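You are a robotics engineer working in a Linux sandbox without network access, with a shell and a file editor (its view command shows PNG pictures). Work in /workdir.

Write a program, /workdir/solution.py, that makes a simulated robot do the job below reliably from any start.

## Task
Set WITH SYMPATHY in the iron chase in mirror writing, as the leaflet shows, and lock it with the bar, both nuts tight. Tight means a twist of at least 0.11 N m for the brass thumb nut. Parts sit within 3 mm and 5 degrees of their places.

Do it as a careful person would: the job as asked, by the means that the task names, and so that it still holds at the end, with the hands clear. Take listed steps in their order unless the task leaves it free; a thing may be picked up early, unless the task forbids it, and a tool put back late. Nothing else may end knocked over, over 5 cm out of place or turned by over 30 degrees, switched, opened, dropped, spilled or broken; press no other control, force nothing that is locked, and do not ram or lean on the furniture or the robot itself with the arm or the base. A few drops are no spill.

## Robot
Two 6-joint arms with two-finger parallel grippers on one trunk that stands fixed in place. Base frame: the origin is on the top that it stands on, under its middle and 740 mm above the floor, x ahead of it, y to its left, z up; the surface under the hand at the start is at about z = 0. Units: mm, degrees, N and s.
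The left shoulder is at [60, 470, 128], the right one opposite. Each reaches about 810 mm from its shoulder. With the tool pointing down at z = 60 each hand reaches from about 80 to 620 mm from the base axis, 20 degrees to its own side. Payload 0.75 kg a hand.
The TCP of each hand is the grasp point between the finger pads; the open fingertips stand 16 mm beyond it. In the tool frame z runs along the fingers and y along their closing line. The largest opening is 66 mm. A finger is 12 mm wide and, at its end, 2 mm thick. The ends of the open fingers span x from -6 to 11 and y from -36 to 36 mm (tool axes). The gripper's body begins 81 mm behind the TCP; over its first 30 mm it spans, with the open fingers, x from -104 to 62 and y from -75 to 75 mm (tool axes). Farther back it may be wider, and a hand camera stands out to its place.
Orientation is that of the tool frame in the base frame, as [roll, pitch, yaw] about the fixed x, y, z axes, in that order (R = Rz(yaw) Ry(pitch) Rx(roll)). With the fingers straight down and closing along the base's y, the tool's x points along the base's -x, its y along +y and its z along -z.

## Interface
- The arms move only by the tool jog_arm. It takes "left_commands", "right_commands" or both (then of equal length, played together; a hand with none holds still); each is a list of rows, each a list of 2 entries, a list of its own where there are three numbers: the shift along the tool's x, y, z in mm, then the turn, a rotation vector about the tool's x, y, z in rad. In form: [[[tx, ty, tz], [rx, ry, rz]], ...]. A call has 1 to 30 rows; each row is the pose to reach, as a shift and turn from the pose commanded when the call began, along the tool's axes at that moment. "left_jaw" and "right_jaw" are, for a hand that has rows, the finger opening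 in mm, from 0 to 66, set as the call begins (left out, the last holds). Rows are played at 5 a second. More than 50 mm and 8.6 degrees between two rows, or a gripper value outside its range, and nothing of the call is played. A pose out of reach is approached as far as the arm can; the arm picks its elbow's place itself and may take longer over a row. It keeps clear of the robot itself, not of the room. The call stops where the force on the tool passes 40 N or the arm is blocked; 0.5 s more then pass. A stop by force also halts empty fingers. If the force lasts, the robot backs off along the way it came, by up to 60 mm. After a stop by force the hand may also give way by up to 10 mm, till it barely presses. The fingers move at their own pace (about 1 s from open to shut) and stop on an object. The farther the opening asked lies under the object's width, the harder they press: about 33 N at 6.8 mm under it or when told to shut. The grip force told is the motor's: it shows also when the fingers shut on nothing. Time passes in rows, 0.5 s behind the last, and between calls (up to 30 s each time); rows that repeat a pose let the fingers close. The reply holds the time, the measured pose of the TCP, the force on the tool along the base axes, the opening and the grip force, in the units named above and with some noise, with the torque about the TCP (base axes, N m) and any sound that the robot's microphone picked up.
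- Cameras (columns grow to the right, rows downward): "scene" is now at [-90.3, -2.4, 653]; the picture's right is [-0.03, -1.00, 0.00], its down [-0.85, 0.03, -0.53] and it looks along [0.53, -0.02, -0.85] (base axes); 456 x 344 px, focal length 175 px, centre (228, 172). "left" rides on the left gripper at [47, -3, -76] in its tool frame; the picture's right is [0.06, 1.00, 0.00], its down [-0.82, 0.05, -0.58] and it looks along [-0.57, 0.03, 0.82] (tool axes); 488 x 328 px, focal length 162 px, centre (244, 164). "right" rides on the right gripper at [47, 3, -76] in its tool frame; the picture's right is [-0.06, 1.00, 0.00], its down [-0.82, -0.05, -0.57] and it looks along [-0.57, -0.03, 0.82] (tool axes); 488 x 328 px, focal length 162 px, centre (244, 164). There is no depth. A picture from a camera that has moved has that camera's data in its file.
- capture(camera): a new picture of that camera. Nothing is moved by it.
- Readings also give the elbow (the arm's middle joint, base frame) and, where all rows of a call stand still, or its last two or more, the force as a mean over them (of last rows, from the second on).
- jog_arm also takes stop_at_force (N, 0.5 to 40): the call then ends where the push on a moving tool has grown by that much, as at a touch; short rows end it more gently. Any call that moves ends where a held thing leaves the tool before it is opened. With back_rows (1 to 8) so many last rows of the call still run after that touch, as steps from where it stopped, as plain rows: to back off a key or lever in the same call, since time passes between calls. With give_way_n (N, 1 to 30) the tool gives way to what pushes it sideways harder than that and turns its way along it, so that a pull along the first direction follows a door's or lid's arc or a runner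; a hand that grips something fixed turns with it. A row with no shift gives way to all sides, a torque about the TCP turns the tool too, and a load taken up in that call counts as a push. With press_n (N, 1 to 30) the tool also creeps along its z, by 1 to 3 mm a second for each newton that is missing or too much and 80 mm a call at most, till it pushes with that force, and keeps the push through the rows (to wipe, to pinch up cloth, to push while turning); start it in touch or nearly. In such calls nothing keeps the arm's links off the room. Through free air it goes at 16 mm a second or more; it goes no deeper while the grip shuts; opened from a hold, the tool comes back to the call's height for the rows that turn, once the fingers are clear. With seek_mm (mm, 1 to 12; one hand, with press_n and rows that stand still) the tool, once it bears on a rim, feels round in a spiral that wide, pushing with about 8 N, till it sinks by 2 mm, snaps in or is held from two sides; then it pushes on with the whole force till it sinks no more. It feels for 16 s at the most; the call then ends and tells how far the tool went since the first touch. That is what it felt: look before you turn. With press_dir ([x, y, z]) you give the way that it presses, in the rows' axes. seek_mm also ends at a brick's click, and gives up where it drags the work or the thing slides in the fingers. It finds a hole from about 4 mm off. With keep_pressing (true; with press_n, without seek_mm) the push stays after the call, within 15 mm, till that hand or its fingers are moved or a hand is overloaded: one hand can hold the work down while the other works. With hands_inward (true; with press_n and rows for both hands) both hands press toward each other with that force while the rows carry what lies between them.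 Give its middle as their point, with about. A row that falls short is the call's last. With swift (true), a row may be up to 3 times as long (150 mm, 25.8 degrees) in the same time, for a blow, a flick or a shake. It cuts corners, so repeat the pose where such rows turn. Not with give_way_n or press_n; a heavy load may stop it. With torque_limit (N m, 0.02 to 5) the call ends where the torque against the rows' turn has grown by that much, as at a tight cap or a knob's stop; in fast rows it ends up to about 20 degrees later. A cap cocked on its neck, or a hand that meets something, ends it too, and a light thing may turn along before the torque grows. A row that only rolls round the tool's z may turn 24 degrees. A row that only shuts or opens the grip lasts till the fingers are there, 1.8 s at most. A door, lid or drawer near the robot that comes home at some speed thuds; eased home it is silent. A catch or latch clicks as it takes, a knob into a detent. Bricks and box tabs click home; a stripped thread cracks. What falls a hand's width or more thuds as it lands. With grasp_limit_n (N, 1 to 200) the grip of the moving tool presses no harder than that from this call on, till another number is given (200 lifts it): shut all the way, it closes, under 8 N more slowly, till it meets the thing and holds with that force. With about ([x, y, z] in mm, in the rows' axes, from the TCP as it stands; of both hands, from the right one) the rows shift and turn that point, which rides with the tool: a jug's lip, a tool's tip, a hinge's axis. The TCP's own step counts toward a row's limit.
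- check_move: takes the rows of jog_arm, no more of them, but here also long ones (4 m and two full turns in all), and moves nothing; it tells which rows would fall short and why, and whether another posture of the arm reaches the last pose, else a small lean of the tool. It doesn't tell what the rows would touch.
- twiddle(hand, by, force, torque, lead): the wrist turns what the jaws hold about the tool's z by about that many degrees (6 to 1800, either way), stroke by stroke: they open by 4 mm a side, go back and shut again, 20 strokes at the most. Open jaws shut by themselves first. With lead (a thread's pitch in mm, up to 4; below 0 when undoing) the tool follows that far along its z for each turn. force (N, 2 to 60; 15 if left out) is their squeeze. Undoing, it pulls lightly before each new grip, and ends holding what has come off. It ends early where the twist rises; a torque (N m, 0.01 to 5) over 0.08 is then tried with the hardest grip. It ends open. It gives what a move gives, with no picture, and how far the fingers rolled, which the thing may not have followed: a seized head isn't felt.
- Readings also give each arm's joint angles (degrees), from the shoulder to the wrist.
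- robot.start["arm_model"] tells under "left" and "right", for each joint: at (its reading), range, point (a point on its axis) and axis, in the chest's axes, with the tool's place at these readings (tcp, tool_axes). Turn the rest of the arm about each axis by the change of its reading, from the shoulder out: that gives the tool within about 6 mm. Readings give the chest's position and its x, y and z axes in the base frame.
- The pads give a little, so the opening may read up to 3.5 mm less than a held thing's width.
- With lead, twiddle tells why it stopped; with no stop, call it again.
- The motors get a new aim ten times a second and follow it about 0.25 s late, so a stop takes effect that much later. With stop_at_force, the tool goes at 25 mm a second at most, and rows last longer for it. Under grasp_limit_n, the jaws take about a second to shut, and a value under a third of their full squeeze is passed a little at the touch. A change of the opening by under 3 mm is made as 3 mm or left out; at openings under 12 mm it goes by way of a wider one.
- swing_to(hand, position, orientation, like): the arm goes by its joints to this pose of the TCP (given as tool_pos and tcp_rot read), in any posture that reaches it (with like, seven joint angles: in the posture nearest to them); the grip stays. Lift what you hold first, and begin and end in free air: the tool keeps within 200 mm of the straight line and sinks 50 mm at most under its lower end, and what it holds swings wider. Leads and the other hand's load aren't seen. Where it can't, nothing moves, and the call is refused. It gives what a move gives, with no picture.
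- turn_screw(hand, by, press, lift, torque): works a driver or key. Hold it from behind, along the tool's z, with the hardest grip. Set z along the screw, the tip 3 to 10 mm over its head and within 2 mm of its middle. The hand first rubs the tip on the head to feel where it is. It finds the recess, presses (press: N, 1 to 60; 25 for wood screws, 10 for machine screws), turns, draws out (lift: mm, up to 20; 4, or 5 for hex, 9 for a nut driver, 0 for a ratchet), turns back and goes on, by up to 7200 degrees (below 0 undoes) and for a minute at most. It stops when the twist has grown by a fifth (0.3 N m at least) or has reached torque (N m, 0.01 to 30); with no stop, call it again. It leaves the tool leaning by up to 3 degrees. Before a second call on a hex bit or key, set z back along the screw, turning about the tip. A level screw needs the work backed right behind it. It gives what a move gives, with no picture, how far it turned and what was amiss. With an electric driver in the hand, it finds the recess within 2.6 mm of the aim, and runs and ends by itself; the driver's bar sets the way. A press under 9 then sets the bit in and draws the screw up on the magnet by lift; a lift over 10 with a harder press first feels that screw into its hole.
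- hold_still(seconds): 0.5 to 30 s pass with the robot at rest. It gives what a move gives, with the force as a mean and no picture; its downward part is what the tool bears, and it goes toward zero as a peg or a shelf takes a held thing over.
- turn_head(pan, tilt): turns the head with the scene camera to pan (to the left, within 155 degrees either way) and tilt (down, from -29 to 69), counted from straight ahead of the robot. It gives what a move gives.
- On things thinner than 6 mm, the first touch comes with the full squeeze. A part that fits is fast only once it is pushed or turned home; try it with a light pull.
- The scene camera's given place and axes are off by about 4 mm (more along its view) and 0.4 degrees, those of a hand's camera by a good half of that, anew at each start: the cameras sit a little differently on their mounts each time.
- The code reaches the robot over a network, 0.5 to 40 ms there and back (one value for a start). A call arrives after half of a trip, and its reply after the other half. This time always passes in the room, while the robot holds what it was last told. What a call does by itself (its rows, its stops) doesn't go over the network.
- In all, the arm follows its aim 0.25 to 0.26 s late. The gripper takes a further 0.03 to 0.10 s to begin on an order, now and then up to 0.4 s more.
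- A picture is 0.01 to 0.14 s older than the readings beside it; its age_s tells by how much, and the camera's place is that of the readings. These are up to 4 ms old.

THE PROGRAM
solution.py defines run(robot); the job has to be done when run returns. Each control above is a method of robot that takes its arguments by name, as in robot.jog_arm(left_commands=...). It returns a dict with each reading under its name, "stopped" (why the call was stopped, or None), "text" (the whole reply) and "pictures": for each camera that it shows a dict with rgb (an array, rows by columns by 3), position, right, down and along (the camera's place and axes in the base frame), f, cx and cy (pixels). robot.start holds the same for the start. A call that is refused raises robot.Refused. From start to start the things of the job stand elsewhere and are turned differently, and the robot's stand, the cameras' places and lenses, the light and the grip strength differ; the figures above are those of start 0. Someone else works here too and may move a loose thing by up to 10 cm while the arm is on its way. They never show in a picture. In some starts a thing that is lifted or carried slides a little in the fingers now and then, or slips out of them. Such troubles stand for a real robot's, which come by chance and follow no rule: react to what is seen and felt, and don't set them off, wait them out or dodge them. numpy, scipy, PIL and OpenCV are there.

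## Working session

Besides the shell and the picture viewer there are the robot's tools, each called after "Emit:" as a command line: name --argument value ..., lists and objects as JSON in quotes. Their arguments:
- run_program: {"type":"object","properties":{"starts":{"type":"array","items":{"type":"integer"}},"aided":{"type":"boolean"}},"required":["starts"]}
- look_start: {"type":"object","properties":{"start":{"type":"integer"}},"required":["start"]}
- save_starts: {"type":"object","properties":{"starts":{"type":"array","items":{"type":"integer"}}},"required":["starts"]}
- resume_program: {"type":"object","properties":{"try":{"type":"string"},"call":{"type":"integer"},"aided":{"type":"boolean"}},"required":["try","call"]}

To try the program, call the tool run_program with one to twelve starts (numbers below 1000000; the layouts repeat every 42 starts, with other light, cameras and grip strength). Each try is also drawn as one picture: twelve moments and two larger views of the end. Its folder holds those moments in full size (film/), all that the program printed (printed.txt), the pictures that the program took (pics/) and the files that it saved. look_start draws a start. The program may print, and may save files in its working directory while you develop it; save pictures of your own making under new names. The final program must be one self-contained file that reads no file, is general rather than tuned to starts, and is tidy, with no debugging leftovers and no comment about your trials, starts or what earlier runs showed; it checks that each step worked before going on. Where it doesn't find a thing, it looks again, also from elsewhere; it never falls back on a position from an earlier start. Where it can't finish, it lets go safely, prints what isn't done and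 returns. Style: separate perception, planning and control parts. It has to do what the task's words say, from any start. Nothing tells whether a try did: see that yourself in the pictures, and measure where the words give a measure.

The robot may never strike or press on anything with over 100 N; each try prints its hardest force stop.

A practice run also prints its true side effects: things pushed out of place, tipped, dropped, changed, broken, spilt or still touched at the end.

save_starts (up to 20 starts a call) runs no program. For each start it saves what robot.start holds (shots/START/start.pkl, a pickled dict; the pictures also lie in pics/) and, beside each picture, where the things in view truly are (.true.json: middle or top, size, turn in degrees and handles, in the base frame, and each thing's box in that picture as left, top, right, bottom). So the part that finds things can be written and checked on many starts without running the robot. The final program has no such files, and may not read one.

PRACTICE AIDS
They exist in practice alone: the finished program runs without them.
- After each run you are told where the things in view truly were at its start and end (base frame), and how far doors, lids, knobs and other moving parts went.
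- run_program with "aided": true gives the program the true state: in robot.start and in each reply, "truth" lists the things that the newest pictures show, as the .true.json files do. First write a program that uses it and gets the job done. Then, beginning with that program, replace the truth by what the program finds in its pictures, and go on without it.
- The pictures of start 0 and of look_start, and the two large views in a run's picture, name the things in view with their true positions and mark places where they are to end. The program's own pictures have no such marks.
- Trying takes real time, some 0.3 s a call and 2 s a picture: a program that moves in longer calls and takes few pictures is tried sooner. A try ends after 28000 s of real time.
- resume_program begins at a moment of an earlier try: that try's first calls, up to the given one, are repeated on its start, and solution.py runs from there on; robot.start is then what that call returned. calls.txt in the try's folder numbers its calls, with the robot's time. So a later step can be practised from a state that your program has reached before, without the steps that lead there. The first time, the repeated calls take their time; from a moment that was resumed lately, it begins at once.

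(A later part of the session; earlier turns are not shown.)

```bash
cd /workdir; ls; wc -l src/*
```

```text
dev
pics
runs
shots
solution.py
src
start0
tmp
    95 src/10_geometry.py
   213 src/20_shapes.py
   306 src/30_camera.py
   373 src/40_parts.py
    57 src/50_chain.py
   321 src/60_plan.py
   197 src/70_arm.py
   594 src/80_job.py
  2156 total
```

```bash
cd /workdir; cat src/10* src/20*
```

```text
"""Sets WITH SYMPATHY in the iron chase in mirror writing and locks it with the bar and both nuts.

All places are in the mat's frame: origin on the table under the mat's middle, x away from the robot,
z up; lengths in mm, angles in rad. The file has four parts: shapes, perception, planning and control.
"""
import collections
import contextlib
import functools
import itertools

import cv2
import numpy as np
from scipy import ndimage
from scipy.spatial.transform import Rotation

DEG = np.pi / 180
UP = np.array([0.0, 0.0, 1.0])


# ======================================================================================================
# Shapes
# ======================================================================================================

def rx(a):
    c, s = np.cos(a), np.sin(a)
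    return np.array([[1, 0, 0], [0, c, -s], [0, s, c]])


def ry(a):
    c, s = np.cos(a), np.sin(a)
    return np.array([[c, 0, s], [0, 1, 0], [-s, 0, c]])


def rz(a):
    c, s = np.cos(a), np.sin(a)
    return np.array([[c, -s, 0], [s, c, 0], [0, 0, 1]])


def turn(vector):
    return cv2.Rodrigues(np.array(vector, float))[0]


def turn_vector(rotation):
    return Rotation.from_matrix(rotation).as_rotvec()


def pose(rotation=None, position=(0, 0, 0)):
    result = np.eye(4)
    if rotation is not None:
        result[:3, :3] = rotation
    result[:3, 3] = position
    return result


def shift(x=0.0, y=0.0, z=0.0):
    return pose(position=(x, y, z))


def inverse(frame):
    return pose(frame[:3, :3].T, -frame[:3, :3].T @ frame[:3, 3])


def apply(frame, points):
    return np.asarray(points) @ frame[:3, :3].T + frame[:3, 3]


def nudged(frame, step):
    """The frame shifted by step[:3] and turned about its own origin by step[3:6], in outer axes."""
    return pose(turn(step[3:6]) @ frame[:3, :3], frame[:3, 3] + step[:3])


def difference(frame, other):
    """The step that nudges other into frame."""
    return np.r_[frame[:3, 3] - other[:3, 3], turn_vector(frame[:3, :3] @ other[:3, :3].T)]


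def heading(frame):
    return np.arctan2(frame[1, 0], frame[0, 0])


def lean(frame):
    return np.arccos(np.clip(frame[2, 2], -1, 1))


def unit(vectors):
    return vectors / np.maximum(np.linalg.norm(vectors, axis=-1, keepdims=True), 1e-9)


def lattice(*axes):
    return np.stack(np.meshgrid(*axes, indexing='ij'), -1).reshape(-1, len(axes))


def tool_down(yaw, tilt=0.0):
    """Tool axes with the fingers down and the camera looking along yaw; tilt leans the tips that way."""
    return rz(yaw) @ ry(np.pi - tilt)


MAT_HALF = np.array([139.0, 399.0])
MAT_TOP = 11.0
GRID_PITCH = 20.0

HIDDEN, MAT, PLAIN, STEEL, WOOD, BRASS = range(6)
ANY_TINT, REDDER, YELLOWER, DARKER = np.array([[0, 0, 0], [1, -1, 0], [0.5, 0.5, -1], [-0.3, -0.3, -0.3]])

# Sizes are those of the outlines in a picture; the rounded edges make the wood a little larger than that.
BLOCK_DEPTH, BLOCK_HEIGHT, GLYPH_HEIGHT, ROUNDING = 29.8, 23.0, 2.4, 0.25
BLOCK_WIDTHS = {'butterfly': 44.4, 'W': 28.9, 'I': 11.7, 'T': 18.9, 'H': 21.9,
                'S': 17.9, 'Y': 20.85, 'M': 27.0, 'P': 19.5, 'A': 22.85}
ROWS = (['butterfly', *'WITH', 'butterfly'], [*'SYMPATHY'])

# The mirrored glyphs as x, y pairs, clockwise, holes counter-clockwise; of a symmetric one the right half.
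GLYPHS = {
    'butterfly': ['1.8 5.1 7.5 8.5 12.7 9.9 17.4 10.1 19.7 8.4 18.7 5.7 13.7 1.7 10.4 -2.7 9 -6.9 3 -9.4'],
    'W': ['2.1 12.2 5.7 -3.5 8.9 12.2 12.6 12.2 7.8 -12.2 3.5 -12.2 0.1 4'],
    'I': ['2.7 12.3 2.7 -12.3'],
    'T': ['8 12.5 8 8.4 2 8.4 2 -12.3'],
    'H': ['4.9 2.6 4.9 12.3 9.4 12.3 9.4 -12.3 4.9 -12.3 4.9 -1.8'],
    'Y': ['0.1 2.6 4.4 12.3 8.8 12.3 2 -2.2 2 -12.3'],
    'M': ['0.1 -5 5.6 12.2 11.7 12.2 11.7 -12.1 7.7 -12.1 7.7 5 1.7 -12.1'],
    'A': ['2.3 12.3 9.9 -12.3 5.6 -12.3 3.9 -6.4', '2.6 -2.1 0.1 6.5'],
    'S': ['-0.5 12.2 3.6 11.4 5.8 8.8 6.4 4.5 4.9 0.7 -2.2 -2.9 -3.6 -5.4 -2.4 -8 0.2 -8.6 2.2 -7.9 3.3 -5.5 7.1 -5.5 '
          '5.4 -10.3 1.3 -12.4 -4 -11.7 -6.7 -8.9 -7.6 -5 -6.1 -0.6 1.3 3.2 2.8 5.5 1.9 7.9 -1.5 8.4 -3.2 5.9 -6.8 5.9 '
          '-4.9 10.7'],
    'P': ['7.9 12.3 7.9 -12.3 3.8 -12.3 3.8 -3.2 -1.5 -3.2 -4.8 -2.3 -7.1 0.5 -7.9 4.6 -7.1 8.7 -4.8 11.5 -1.5 12.3',
          '3.8 8.2 -1.3 8.2 -3.2 6.8 -3.7 4.6 -3.2 2.3 -1.3 0.9 3.8 0.9'],
}

# The chase's x axis points to its closed wall; heights count from its middle.
CHASE_HALF = np.array([65.2, 99.1, 9.3])
CHASE_BACK, CHASE_SIDE, CHASE_FLOOR = 52.6, 86.4, -3.0
STUD_X, STUD_Y, STUD_TOP, THREAD = -47.5, 55.0, 20.7, 5.7
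STRIP_HALF = np.array([6.75, 85.25, 6.4])
BAR_HALF = np.array([11.0, 85.5, 7.5])
NUT_HALF = np.array([12.8, 12.8, 10.5])


def rectangle(x, y):
    return np.array([[x, y], [x, -y], [-x, -y], [-x, y]])


def circle(radius, sides, centre=(0, 0)):
    angles = np.arange(sides) * 2 * np.pi / sides
    return np.c_[np.sin(angles), np.cos(angles)] * radius / np.cos(np.pi / sides) ** 0.5 + centre


def edge(start, end, first, second, outward, tint, least=0.02):
    """Samples of an edge that shows where both normals face the eye, with more of the tint on its inner side."""
    length = np.linalg.norm(end - start)
    count = int(np.ceil(length / (2.5 + length / 40))) if length > 1 else 0
    places = (np.arange(count)[:, None] + 0.5) / max(count, 1)
    places = 0.5 + (places - 0.5) * max(1 - 1.5 / (length + 1e-9), 0)
    rest = np.r_[(end - start) / max(count, 1), first, second, outward, tint, least]
    return np.c_[start + (end - start) * places, np.tile(rest, (count, 1))]


def sides_of(polygon):
    corners = np.c_[polygon, np.zeros(len(polygon))]
    ends = np.roll(corners, -1, axis=0)
    normals = unit(np.cross(UP, ends - corners))
    return zip(corners, ends, normals, np.roll(normals, 1, axis=0))


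def prism(polygon, low, high, tint, crease=ANY_TINT):
    """The outline and the creases of an upright prism."""
    edges = []
    for start, end, side, before in sides_of(polygon):
        meetings = [(start + high * UP, end + high * UP, UP, side), (start + low * UP, end + low * UP, -UP, side),
                    (start + low * UP, start + high * UP, before, side)]
        for a, b, first, second in meetings:
            edges += [edge(a, b, first, -second, second, tint, 0), edge(a, b, -first, second, first, tint, 0)]
            if first @ second < 0.5:
                edges.append(edge(a, b, first, second, second, crease, 0.15))
    return edges


def relief(polygon, low, high, tint, up=UP):
    """The outline of a figure that stands out of a face, or lies in it."""
    return [edge(start + height * UP, end + height * UP, up, sign * side, side, tint, 0)
            for start, end, side, _ in sides_of(polygon) for height, sign in ((low, 1), (high, -1))]


class Shape:
    """A part's size, colour class, solid boxes (centre and half size) and edges."""

    def __init__(self, name, half, colour, edges, boxes=None):
        self.name, self.half, self.colour = name, np.array(half, float), colour
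        self.boxes = np.array([(np.zeros(3), half)] if boxes is None else boxes, float)
        self.corners = lattice(*[(-1, 1)] * 3) * self.half
        self.edges = np.vstack(edges)


def block_shape(name):
    half = np.array([BLOCK_WIDTHS[name], BLOCK_DEPTH, BLOCK_HEIGHT]) / 2
    shoulder = half[2] - GLYPH_HEIGHT
    outlines = [np.array(text.split(), float).reshape(-1, 2) for text in GLYPHS[name]]
    outlines = [np.vstack([line, line[::-1] * (-1, 1)]) if line[:, 0].min() > 0 else line for line in outlines]
    edges = prism(rectangle(*half[:2]), -half[2], shoulder, YELLOWER)
    edges += [part for line in outlines for part in relief(line, shoulder, half[2], -YELLOWER)]
    shape = Shape(name, half, WOOD, edges, [(-GLYPH_HEIGHT / 2 * UP, half - GLYPH_HEIGHT / 2 * UP)])
    canvas = np.zeros((32 * 8, 48 * 8), np.float32)
    cv2.fillPoly(canvas, [np.round((line + (24, 16)) * 8 - 0.5).astype(np.int32) for line in outlines], 1)
    shape.ink = cv2.resize(cv2.GaussianBlur(canvas, (0, 0), 10), (48, 32), interpolation=cv2.INTER_AREA).T.ravel()
    return shape


def chase_shape():
    x, y, z = CHASE_HALF
    rim = np.array([[x, y], [x, -y], [-x, -y], [-x, -CHASE_SIDE], [CHASE_BACK, -CHASE_SIDE],
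                    [CHASE_BACK, CHASE_SIDE], [-x, CHASE_SIDE], [-x, y]])
    edges = []
    for index, (start, end, side, _) in enumerate(sides_of(rim)):
        outer = index not in (3, 4, 5)
        edges += [edge(start + z * UP, end + z * UP, UP, -side, side, REDDER if outer else ANY_TINT),
                  edge(start + z * UP, end + z * UP, UP, side, side, ANY_TINT, 0.15)]
        foot = -z * UP if outer else CHASE_FLOOR * UP
        edges.append(edge(start + foot, end + foot, UP, side, side, ANY_TINT, 0.15))
    lip = np.array([[-x, -CHASE_SIDE, CHASE_FLOOR], [-x, CHASE_SIDE, CHASE_FLOOR]])
    edges.append(edge(*lip, UP, UP, np.array([-1, 0, 0]), ANY_TINT))
    wall = (y - CHASE_SIDE) / 2
    boxes = [((0, 0, (CHASE_FLOOR - z) / 2), (x, y, (CHASE_FLOOR + z) / 2)), ((x - wall, 0, 0), (wall, y, z))]
    for sign in (-1, 1):
        boxes += [((0, sign * (y - wall), 0), (x, wall, z)), ((STUD_X, sign * STUD_Y, STUD_TOP - 12), (3, 3, 12))]
    return Shape('chase', CHASE_HALF, STEEL, edges, boxes)


def bar_shape():
    edges = prism(rectangle(*BAR_HALF[:2]), -BAR_HALF[2], BAR_HALF[2], ANY_TINT)
    for sign, face in itertools.product((-1, 1), (-1, 1)):
        edges += relief(circle(3.3, 10, (0, sign * STUD_Y)), face * BAR_HALF[2], face * BAR_HALF[2], DARKER, face * UP)
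    return Shape('bar', BAR_HALF, STEEL, edges)


def nut_shape():
    radius, _, top = NUT_HALF
    edges = prism(circle(radius, 24), top - 12, top, YELLOWER, YELLOWER) + relief(circle(3, 10), top, top, DARKER)
    boxes = [((0, 0, top - 6), (0.8 * radius, 0.8 * radius, 6)), ((0, 0, 0), (5, 5, top))]
    return Shape('nut', NUT_HALF, BRASS, edges, boxes)


BLOCKS = {name: block_shape(name) for name in BLOCK_WIDTHS}
STRIP = Shape('strip', STRIP_HALF, WOOD, prism(rectangle(*STRIP_HALF[:2]), -STRIP_HALF[2], STRIP_HALF[2], REDDER))
CHASE, BAR, NUT = chase_shape(), bar_shape(), nut_shape()

# A finger's outline as the hand camera sees it, in tool axes; y counts from the half opening.
TIP = np.array([3.8, 0.0, 16.1])
FINGER = np.array([[-17.1, 4.5, -28.9], [-1.25, 0.1, 16.1], [8.85, 0.1, 16.1], [8.85, 2.1, 15], [14.5, 14.55, -13],
                   [29, 16, -47.5], [29, 90, -47.5], [-9, 90, -90], [-40, 10, -90]])


def fingers_shape(opening):
    edges = []
    for side in (-1, 1):
        outline = (FINGER + (0, opening / 2, 0)) * (1, side, 1)
        for index, outward in ((0, (0, -side, 0)), (1, (0, -side, 0)), (3, (1, 0, 1))):
            edges.append(edge(*outline[index:index + 2], -UP, -UP, np.array(outward), DARKER))
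    return Shape('fingers', np.zeros(3), HIDDEN, edges)


class Part:
    """A thing of the job and its pose."""

    def __init__(self, shape, frame):
        self.shape, self.frame = shape, frame
        self.match = self.gain = self.support = 0.0
        self.views, self.information = [], None
        self.flat = self.set = self.sure = False
        self.studies = 0

    @property
    def centre(self):
        return self.frame[:3, 3]

    @property
    def corners(self):
        return apply(self.frame, self.shape.corners)

    def solids(self):
        return [(self.frame @ shift(*centre), half) for centre, half in self.shape.boxes]


MAT_SOLID = (shift(z=MAT_TOP / 2), np.r_[MAT_HALF + 1, MAT_TOP / 2])
LEAFLET_SOLID = (shift(160, -40) @ pose(ry(14 * DEG)) @ shift(60, 0, 130), np.array([60, 240, 150]))
Slot = collections.namedtuple('Slot', 'shape frame spare')


def lay_out():
    """The parts' places in the chase in the leaflet's order, with the room left beside each."""
    slots, x, depth, width = [], CHASE_BACK, BLOCK_DEPTH + ROUNDING, 2 * (STRIP_HALF[0] + ROUNDING)
    for row in ROWS:
        y = -CHASE_SIDE
        for shape in map(BLOCKS.get, row):
            y += 2 * shape.half[0] + ROUNDING / 2
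            middle = x - depth / 2, y - shape.half[0], CHASE_FLOOR + shape.half[2]
            slots.append(Slot(shape, pose(rz(-np.pi / 2), middle), CHASE_SIDE - y))
        x -= depth + width
        slots.append(Slot(STRIP, shift(x + width / 2, 0, CHASE_FLOOR + STRIP_HALF[2]), x - STUD_X - 3))
    slots.append(Slot(BAR, shift(STUD_X, 0, CHASE_FLOOR + BAR_HALF[2]), 0))
    nut_height = CHASE_FLOOR + 2 * BAR_HALF[2] + NUT_HALF[2]
    return slots + [Slot(NUT, shift(STUD_X, y, nut_height), 0) for y in (-STUD_Y, STUD_Y)]


def symmetries(shape):
    step = 30 if shape is NUT else 180 if shape in (STRIP, BAR, BLOCKS['I']) else 360
    return [pose(rz(yaw * DEG)) for yaw in range(0, 360, step)]


SLOTS = lay_out()
NEEDED = collections.Counter([CHASE] + [slot.shape for slot in SLOTS])
```

```bash
cd /workdir; cat src/30* src/50*
```

```text
# ======================================================================================================
# Perception: cameras and the mat
# ======================================================================================================

def reported_pose(picture):
    left, _, right = np.linalg.svd(np.array([picture['right'], picture['down'], picture['along']]).T)
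    return pose(left @ right, picture['position'])


class View:
    """A picture with its camera's pose and lens (focal length and centre)."""

    def __init__(self, rgb, frame, lens):
        self.rgb, self.frame, self.lens = rgb, frame, np.array(lens, float)
        smooth = cv2.GaussianBlur(rgb.astype(np.float32), (0, 0), 1.0) + 4
        red, green, blue = np.moveaxis(smooth, -1, 0)
        self.green = (green > 1.25 * red) & (green > 1.02 * blue) & (green > 25)
        self.pale = (smooth.min(-1) > 0.72 * smooth.max(-1)) & (green > 85)

    def rays(self, pixels):
        flat = (pixels - self.lens[1:]) / self.lens[0]
        return np.concatenate([flat, np.ones(flat.shape[:-1] + (1,))], -1)

    def on_level(self, pixels, height):
        rays = self.rays(pixels) @ self.frame[:3, :3].T
        reach = (height - self.frame[2, 3]) / np.minimum(rays[..., 2], -1e-3)
        return self.frame[:3, 3] + rays * reach[..., None]

    def project(self, points):
        local = (points - self.frame[:3, 3]) @ self.frame[:3, :3]
        return self.lens[1:] + self.lens[0] * local[..., :2] / np.maximum(local[..., 2:], 0.1)

    def colour_cast(self):
        """The gains of red, green and blue that give the mat its true colour; None without enough mat."""
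        mat = self.rgb[::3, ::3][self.green[::3, ::3]] + 2.0
        return np.exp([-0.42, 0, -0.21]) / np.median(mat / mat[:, 1:2], axis=0) if len(mat) > 800 else None

    def classify(self, balance, mount, opening):
        """Labels each pixel by its colour, and as hidden where the fingers are."""
        self.balance = balance
        smooth = (cv2.GaussianBlur(self.rgb.astype(np.float32), (0, 0), 0.8) + 2) * np.float32(balance)
        red, yellow = np.log(smooth[..., 0] / smooth[..., 1]), np.log(smooth[..., 1] / smooth[..., 2])
        warm = red + 0.12 * np.maximum(yellow, 0) > 0.1
        labels = np.where(red < -0.2, MAT, PLAIN).astype(np.uint8)
        corners = self.frame[:3, :3].T @ (np.c_[rectangle(*MAT_HALF - 3), [MAT_TOP] * 4] - self.frame[:3, 3]).T
        rays = self.rays(lattice(np.arange(0.0, labels.shape[1], 4), np.arange(0.0, labels.shape[0], 4)) + 2)
        over_mat = (rays @ np.cross(corners.T, np.roll(corners.T, -1, axis=0)).T > 0).all(1)
        over_mat = cv2.resize(np.uint8(over_mat).reshape(-1, labels.shape[0] // 4).T, labels.shape[::-1])
        labels[(labels == PLAIN) & (over_mat > 0)] = STEEL
        labels[warm] = WOOD
        labels[ndimage.binary_fill_holes(warm) & ~warm & (red > -0.1) & (cv2.blur(np.float32(warm), (21, 21)) > 0.4)] = WOOD
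        labels[(red > -0.15) & (yellow > np.interp(smooth[..., 1], (160, 215, 240), (0.68, 0.55, 0.17)))] = BRASS
        for side in (-1, 1):
            outline = np.int32(self.project(apply(self.frame @ inverse(mount), (FINGER + (0, opening / 2, 0)) * (1, side, 1))))
            cv2.fillPoly(labels, [outline], HIDDEN)
            cv2.polylines(labels, [outline], True, HIDDEN, 5)
        labels[:2] = labels[-2:] = labels[:, :2] = labels[:, -2:] = HIDDEN
        self.labels, self.yellow = labels, np.int8(np.clip(100 * yellow, -120, 120))
        del self.green, self.pale

    def labels_at(self, points, image=None):
        columns, rows = np.clip(self.project(points), 0, np.array(self.labels.shape[::-1]) - 1).astype(int).T
        return (self.labels if image is None else image)[rows, columns]


def mat_misfit(view, mats, stride):
    """For each mat pose (x, y, yaw): how many pixels are green beside that mat or pale upon it."""
    rows, columns = np.mgrid[0:view.green.shape[0]:stride, 0:view.green.shape[1]:stride].reshape(2, -1)
    points = view.on_level(np.c_[columns, rows] + 0.5, MAT_TOP)
    near = np.linalg.norm(points - view.frame[:3, 3], axis=1) < 2.8 * view.frame[2, 3]
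    green, pale = points[near & view.green[rows, columns]], points[near & view.pale[rows, columns]]

    def beyond(some, mat):
        return (np.abs((some[:, :2] - mat[:2]) @ rz(mat[2])[:2, :2]) - MAT_HALF).max(1, initial=-1e3)

    return np.array([(beyond(green, mat) > 1).sum() + (beyond(pale, mat) < -1).sum() for mat in mats])


def find_mat(picture):
    """The mat's frame in the robot's base frame, from a scene picture; None if it isn't in view."""
    view = View(picture['rgb'], reported_pose(picture), (picture['f'], picture['cx'], picture['cy']))
    solid = cv2.morphologyEx(view.green.astype(np.uint8), cv2.MORPH_OPEN, np.ones((3, 3), np.uint8))
    labels, count = ndimage.label(ndimage.binary_dilation(solid, iterations=4))
    if count == 0:
        return None
    rows, columns = np.nonzero(solid * (labels == np.bincount(labels[solid > 0]).argmax()))
    if len(rows) < 2500:
        return None
    points = view.on_level(np.c_[columns, rows] + 0.5, MAT_TOP)[:, :2]
    corners = cv2.boxPoints(cv2.minAreaRect(points.astype(np.float32)))
    across = min(corners[1] - corners[0], corners[2] - corners[1], key=np.linalg.norm)
    mat = np.r_[corners.mean(0), np.arctan(across[1] / across[0])]
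    for step in (32, 16, 8, 4, 2, 2, 1):
        choices = mat + lattice(*[(0, -1, 1)] * 3) * [step / 2, step, step / 800]
        mat = choices[mat_misfit(view, choices, 1).argmin()]
    return pose(rz(mat[2]), (mat[0], mat[1], 0))


class GridFit:
    """Finds a hand camera's pose from the lines printed on the mat."""

    def __init__(self, view):
        self.view = view
        grey = view.rgb.astype(np.float32) @ np.float32([0.3, 0.5, 0.2])
        grey = np.log(cv2.GaussianBlur(grey, (0, 0), 1.1) + 4)
        gx, gy = cv2.Sobel(grey, -1, 1, 0) / 8, cv2.Sobel(grey, -1, 0, 1) / 8
        xx, yy, xy = (cv2.Sobel(grey, -1, *order) / 4 for order in ((2, 0), (0, 2), (1, 1)))
        ridge = np.maximum(np.hypot((xx - yy) / 2, xy) - (xx + yy) / 2, 0)
        angle = np.arctan2(cv2.GaussianBlur(-xy * ridge, (0, 0), 2),
                           cv2.GaussianBlur((yy - xx) / 2 * ridge, (0, 0), 2)) / 2
        nx, ny = np.cos(angle), np.sin(angle)
        crest = -(xx * nx * nx + 2 * xy * nx * ny + yy * ny * ny)
        offset = (gx * nx + gy * ny) / np.maximum(crest, 1e-6)
        inner = cv2.erode(view.green.astype(np.uint8), np.ones((9, 9), np.uint8))
        crest = (crest * inner * (np.abs(offset) < 0.6))[2:-2, 2:-2]
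        rows, columns = np.nonzero(crest > 0.004)
        order = np.argsort(-crest[rows, columns])[:2000]
        self.weight = np.minimum(crest[rows, columns][order] / 0.03, 1)
        at = (rows[order] + 2, columns[order] + 2)
        self.pixels = np.c_[at[1] + offset[at] * nx[at], at[0] + offset[at] * ny[at]] + 0.5
        self.tangents = np.c_[ny[at], -nx[at]]

    def _marks(self):
        """Each mark's ray, the axis that its line crosses, its place on that axis and its weight."""
        view = self.view
        points = view.on_level(self.pixels, MAT_TOP)
        along = np.abs(unit(view.on_level(self.pixels + self.tangents, MAT_TOP) - points))
        axis = (along[:, 0] > along[:, 1]).astype(int)
        near = np.linalg.norm(points - view.frame[:3, 3], axis=1) < 3.2 * (view.frame[2, 3] - MAT_TOP)
        weight = self.weight * near * (along.max(1) > 0.93)
        return view.rays(self.pixels), axis, points[np.arange(len(axis)), axis], weight

    def search(self, angle, depth):
        """Turns and lifts the camera, within these bounds, till the marks fall on a regular grid."""
        frame = self.view.frame
        rays, axis, _, weight = self._marks()
        rays = unit(rays) @ frame[:3, :3].T
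        used = np.nonzero((weight > 0) & (rays[:, 2] < -0.45))[0][:600]
        rays, axis, weight = rays[used].astype(np.float32), axis[used], weight[used].astype(np.float32)
        height = frame[2, 3] - MAT_TOP
        count = int(np.ceil(angle / (np.clip(200 / height, 0.8, 1.4) * DEG)))
        turns = lattice(*[np.linspace(-angle, angle, 2 * count + 1)] * 3)
        turns = Rotation.from_rotvec(turns[np.linalg.norm(turns, axis=1) <= 1.2 * angle]).as_matrix()
        turned = rays @ turns.astype(np.float32).transpose(0, 2, 1)
        slope = np.where(axis == 0, turned[..., 0], turned[..., 1]) / -turned[..., 2]
        families = np.c_[weight * (axis == 0), weight * (axis == 1)]
        lifts = np.linspace(-depth, depth, 2 * int(np.ceil(depth / 4)) + 1)
        scores = []
        for lift in lifts:
            phase = slope * np.float32((height + lift) * 2 * np.pi / GRID_PITCH)
            scores.append(np.hypot(np.cos(phase) @ families, np.sin(phase) @ families).sum(1))
        i, j = np.unravel_index(np.argmax(scores), (len(lifts), len(turns)))
        self.view.frame = pose(turns[j] @ frame[:3, :3], frame[:3, 3] + lifts[i] * UP)

    def choose_cell(self, expected, spread):
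        """Slides the camera onto the grid; the mat's outline and the expected place say which cell."""
        _, axis, place, weight = self._marks()
        wave = -weight * np.exp(2j * np.pi * place / GRID_PITCH)
        slide = np.array([-np.angle(wave[axis == k].sum()) for k in (0, 1)]) * GRID_PITCH / (2 * np.pi)
        slides = slide + lattice(*[(-GRID_PITCH, 0, GRID_PITCH)] * 2)
        cost = mat_misfit(self.view, np.c_[-slides, np.zeros(len(slides))], 4) / 4
        cost = cost + (((self.view.frame[:2, 3] + slides - expected[:2, 3]) / spread) ** 2).sum(1) / 2
        self.view.frame = shift(*slides[cost.argmin()]) @ self.view.frame

    def refine(self, expected, covariance):
        """Fits the pose. Returns the number of marks that fit and their information on pose and lens."""
        view, prior = self.view, np.linalg.inv(covariance)
        for width in (2.5, 1.5, 1.0, 0.7, 0.5, 0.5):
            rays, axis, place, weight = self._marks()
            rotation, origin, each = view.frame[:3, :3], view.frame[:3, 3], np.arange(len(axis))
            normal = np.zeros_like(rays)
            normal[each, axis] = origin[2] - MAT_TOP
            normal[:, 2] = (np.floor(place / GRID_PITCH) + 0.5) * GRID_PITCH - origin[axis]
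            local, outer = normal @ rotation, rays @ rotation.T
            scale = view.lens[0] / np.hypot(local[:, 0], local[:, 1])
            error = scale * (local * rays).sum(1)
            slopes = np.zeros((len(axis), 9))
            slopes[each, axis] = -outer[:, 2]
            slopes[:, 2] = outer[each, axis]
            slopes[:, 3:6] = np.cross(outer, normal)
            slopes[:, 6:] = -np.c_[(local[:, :2] * rays[:, :2]).sum(1), local[:, :2]] / view.lens[0]
            slopes *= scale[:, None]
            trust = weight / (1 + (error / width) ** 2) ** 2 / 0.6 ** 2
            information = slopes.T @ (slopes * trust[:, None])
            pull = prior @ difference(expected, view.frame) - slopes[:, :6].T @ (trust * error)
            view.frame = nudged(view.frame, np.linalg.solve(information[:6, :6] + prior, pull))
        fitting = (weight > 0) & (np.abs(error) < 0.7)
        share = weight[fitting].sum() / max(weight.sum(), 1e-9)
        count = min((fitting & (axis == 0)).sum(), (fitting & (axis == 1)).sum()) if share > 0.5 else 0
        lens_pull = -slopes[:, 6:].T @ (trust * error)
        return count, information, lens_pull


class Calibration:
    """Learns from hand pictures where an arm's tool and camera truly are for given joint readings."""

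    OFFSETS, GAINS, BASE, MOUNT, LENS = slice(0, 6), slice(6, 12), slice(12, 18), slice(18, 24), slice(24, 27)
    SPREAD = np.r_[np.array([1.2, 0.8, 0.8, 3, 2, 2.5]) * DEG, [0.003] * 6, [8, 8, 2], np.array([0.25, 0.25, 0.4]) * DEG,
                   [2.5] * 3, [0.25 * DEG] * 3, [1.2, 0.7, 0.7]]
    SCATTER = np.diag(np.r_[[0.4] * 3, [0.12 * DEG] * 3] ** 2)

    def __init__(self, chain, base, mount, lens, posture):
        self.chain, self.posture = chain, posture
        self.given_base, self.given_mount, self.given_lens = base @ shift(*chain.shoulder), mount, np.array(lens)
        self.values = np.zeros(len(self.SPREAD))
        self.covariance = np.diag(self.SPREAD ** 2)
        self.sightings, self.finger_sightings, self.casts = [], [], []
        self._unpack()

    def _unpack(self):
        self.shoulder = nudged(self.given_base, self.values[self.BASE])
        self.base = self.shoulder @ shift(*-self.chain.shoulder)
        self.mount = nudged(self.given_mount, self.values[self.MOUNT])
        self.lens = self.given_lens + self.values[self.LENS]

    def _true_joints(self, joints):
        return joints + self.values[self.OFFSETS] + self.values[self.GAINS] * (joints - self.posture)

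    def tool(self, joints):
        return self.base @ self.chain.forward(self._true_joints(joints))

    def joints(self, tool):
        """The readings at which the tool truly has this pose."""
        true, gains = self.chain.solve(inverse(self.base) @ tool), self.values[self.GAINS]
        return (true - self.values[self.OFFSETS] + gains * self.posture) / (1 + gains)

    def _camera(self, joints):
        """The camera's pose, and how it and the lens change with each of the values."""
        tool, axes, pivots = self.chain.links(self._true_joints(joints))
        tool, axes, pivots = self.base @ tool, axes @ self.base[:3, :3].T, apply(self.base, pivots)
        camera = tool @ self.mount
        slopes = np.zeros((9, len(self.values)))
        slopes[:6, self.OFFSETS] = np.c_[np.cross(axes, camera[:3, 3] - pivots), axes].T
        slopes[:6, self.GAINS] = slopes[:6, self.OFFSETS] * (joints - self.posture)
        slopes[:6, self.BASE] = np.eye(6)
        slopes[:3, 15:18] = np.cross(np.eye(3), camera[:3, 3] - self.shoulder[:3, 3]).T
        slopes[:6, self.MOUNT] = np.kron(np.eye(2), tool[:3, :3])
        slopes[6:, self.LENS] = np.eye(3)
        return camera, slopes

    def _solve(self):
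        information = np.diag(self.SPREAD ** -2)
        pull = -information @ self.values
        for joints, frame, lens, weight in self.sightings:
            camera, slopes = self._camera(joints)
            error = np.r_[difference(frame, camera), lens - self.lens]
            weighted = slopes.T @ weight / (1 + error @ weight @ error / 40)
            information, pull = information + weighted @ slopes, pull + weighted @ error
        for fingers, weight in self.finger_sightings:
            seen = self.mount @ fingers
            slopes = np.zeros((6, len(self.values)))
            slopes[:, self.MOUNT] = np.eye(6)
            slopes[:3, 21:24] = np.cross(np.eye(3), seen[:3, 3] - self.mount[:3, 3]).T
            information = information + slopes.T @ weight @ slopes
            pull = pull + slopes.T @ weight @ difference(np.eye(4), seen)
        self.covariance = np.linalg.inv(information)
        self.values = self.values + self.covariance @ pull
        self._unpack()

    def _find_fingers(self, view, opening):
        """Learns how the camera sits on the hand from the outline of the empty fingers."""
        inside = View(view.rgb, self.mount, self.lens)
        inside.labels, inside.balance = np.full(view.rgb.shape[:2], PLAIN), np.ones(3)
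        reaches = (2.5, 1.5) if self.finger_sightings else (14, 10, 6, 4, 2.5, 1.5)
        fingers = fit_edges(Part(fingers_shape(opening), np.eye(4)), [inside], [], reaches, [4] * 3 + [0.4 * DEG] * 3)
        if fingers.match > 0.6:
            scatter = 0.3 * np.linalg.pinv(fingers.information) + np.diag([0.3] * 3 + [0.8 * DEG] * 3) ** 2
            self.finger_sightings.append((inverse(self.mount) @ fingers.frame, np.linalg.inv(scatter)))
            self._solve()

    def _place(self, view, covariance, learn):
        spread, expected = np.sqrt(np.diag(covariance)), view.frame
        grid = GridFit(view)
        if len(grid.pixels) < 100:
            return False
        if spread[3:].max() > 0.3 * DEG:
            grid.search(min(3.5 * spread[3:].max(), 8 * DEG), min(3.5 * spread[2], 24))
        grid.choose_cell(expected, spread[:2] + 1)
        count, information, lens_pull = grid.refine(expected, 4 * covariance)
        error = difference(view.frame, expected)
        if count < 40 or error @ np.linalg.solve(covariance, error) > 70:
            view.frame = expected
            return False
        if learn and count >= 100 and len(self.sightings) < 45:
            measured = np.linalg.inv(information + np.diag([1e-3] * 6 + [0.02] * 3))
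            step = measured[:, 6:] @ lens_pull
            measured[:6, :6] += self.SCATTER
            self.sightings.append((view.joints, nudged(view.frame, step), view.lens + step[6:], np.linalg.inv(measured)))
            for _ in range(6 if len(self.sightings) < 6 else 1):
                self._solve()
        return True

    def locate(self, picture, opening, learn=True):
        """Makes a labelled view of a hand picture, placed by the mat's grid where enough of that is seen."""
        view = View(picture['rgb'], None, self.lens)
        view.calibration, view.picture, view.opening = self, picture, opening
        if learn and opening > 45 and len(self.finger_sightings) < 12:
            self._find_fingers(view, opening)
        view.joints = self.chain.solve(reported_pose(picture) @ inverse(self.given_mount))
        view.frame, slopes = self._camera(view.joints)
        view.located = self._place(view, (slopes @ self.covariance @ slopes.T)[:6, :6] + 2 * self.SCATTER, learn)
        self.casts += [cast for cast in [view.colour_cast()] if cast is not None]
        view.classify(np.median(self.casts or [np.ones(3)], axis=0), self.mount, opening)
        return view


# ======================================================================================================
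# Planning
# ======================================================================================================

class Chain:
    """An arm's nominal kinematics: waist, shoulder, elbow, forearm roll, wrist pitch and wrist roll."""

    WAIST_ROOM = np.array([-76.5, 65]) * DEG

    def __init__(self, model, chest):
        points = np.array(model['point']) + chest
        tool = pose(np.array(model['tool_axes']).T, np.array(model['tcp']) + chest)
        self.shoulder = points[1]
        self.lengths = np.linalg.norm(np.diff([points[1], points[3], points[5], tool[:3, 3]], axis=0), axis=1)
        self.start = pose(Rotation.from_matrix(tool[:3, :3]).as_matrix(), tool[:3, 3])
        self.limits = np.delete(model['range'], 2, axis=0).T * DEG
        self.limits[:, 1:3] += (self.solve(self.start) - np.delete(model['at'], 2) * DEG)[1:3]
        self.limits[:, 0] = np.sort(np.sign(self.shoulder[1]) * self.WAIST_ROOM)

    def links(self, joints):
        """The tool's pose, and each joint's axis and pivot."""
        waist = rz(joints[0])
        upper = waist @ ry(joints[1])
        fore = upper @ ry(joints[2])
        wrist = fore @ rz(joints[3]) @ ry(joints[4])
        elbow = self.shoulder + self.lengths[0] * upper[:, 2]
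        centre = elbow + self.lengths[1] * fore[:, 2]
        return (pose(wrist @ rz(joints[5]), centre + self.lengths[2] * wrist[:, 2]),
                np.array([UP, waist[:, 1], waist[:, 1], fore[:, 2], wrist[:, 1], wrist[:, 2]]),
                np.array([self.shoulder, self.shoulder, elbow, centre, centre, centre]))

    def forward(self, joints):
        return self.links(joints)[0]

    def solve(self, tools):
        """The postures for one or many tool poses; not a number where a pose is out of reach."""
        upper, fore, hand = self.lengths
        x, y, z = np.moveaxis(tools[..., :3, 3] - hand * tools[..., :3, 2] - self.shoulder, -1, 0)
        bend = (x * x + y * y + z * z - upper ** 2 - fore ** 2) / (2 * upper * fore)
        waist, elbow = np.arctan2(y, x), np.arccos(np.where(np.abs(bend) > 1, np.nan, bend))
        shoulder = np.arctan2(np.hypot(x, y), z) - np.arctan2(fore * np.sin(elbow), upper + fore * bend)
        first, second, third = np.moveaxis(tools[..., :3, :3], -2, 0)
        for_waist, for_pitch = waist[..., None], (shoulder + elbow)[..., None]
        ahead = np.cos(for_waist) * first + np.sin(for_waist) * second
        aside = np.cos(for_waist) * second - np.sin(for_waist) * first
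        under = np.cos(for_pitch) * ahead - np.sin(for_pitch) * third
        along = np.sin(for_pitch) * ahead + np.cos(for_pitch) * third
        return np.stack([waist, shoulder, elbow, np.arctan2(aside[..., 2], under[..., 2]),
                         np.arccos(np.clip(along[..., 2], -1, 1)), np.arctan2(along[..., 1], -along[..., 0])], -1)

    def slack(self, joints):
        """How far postures are from the joints' limits, a stretched elbow and a straight wrist."""
        low = np.maximum(self.limits[0], np.array([-120, -180, 12, -100, 12, -180]) * DEG)
        high = np.minimum(self.limits[1], np.array([120, 180, 180, 100, 180, 180]) * DEG)
        return np.nan_to_num(np.minimum(joints - low, high - joints).min(-1), nan=-np.pi)
```

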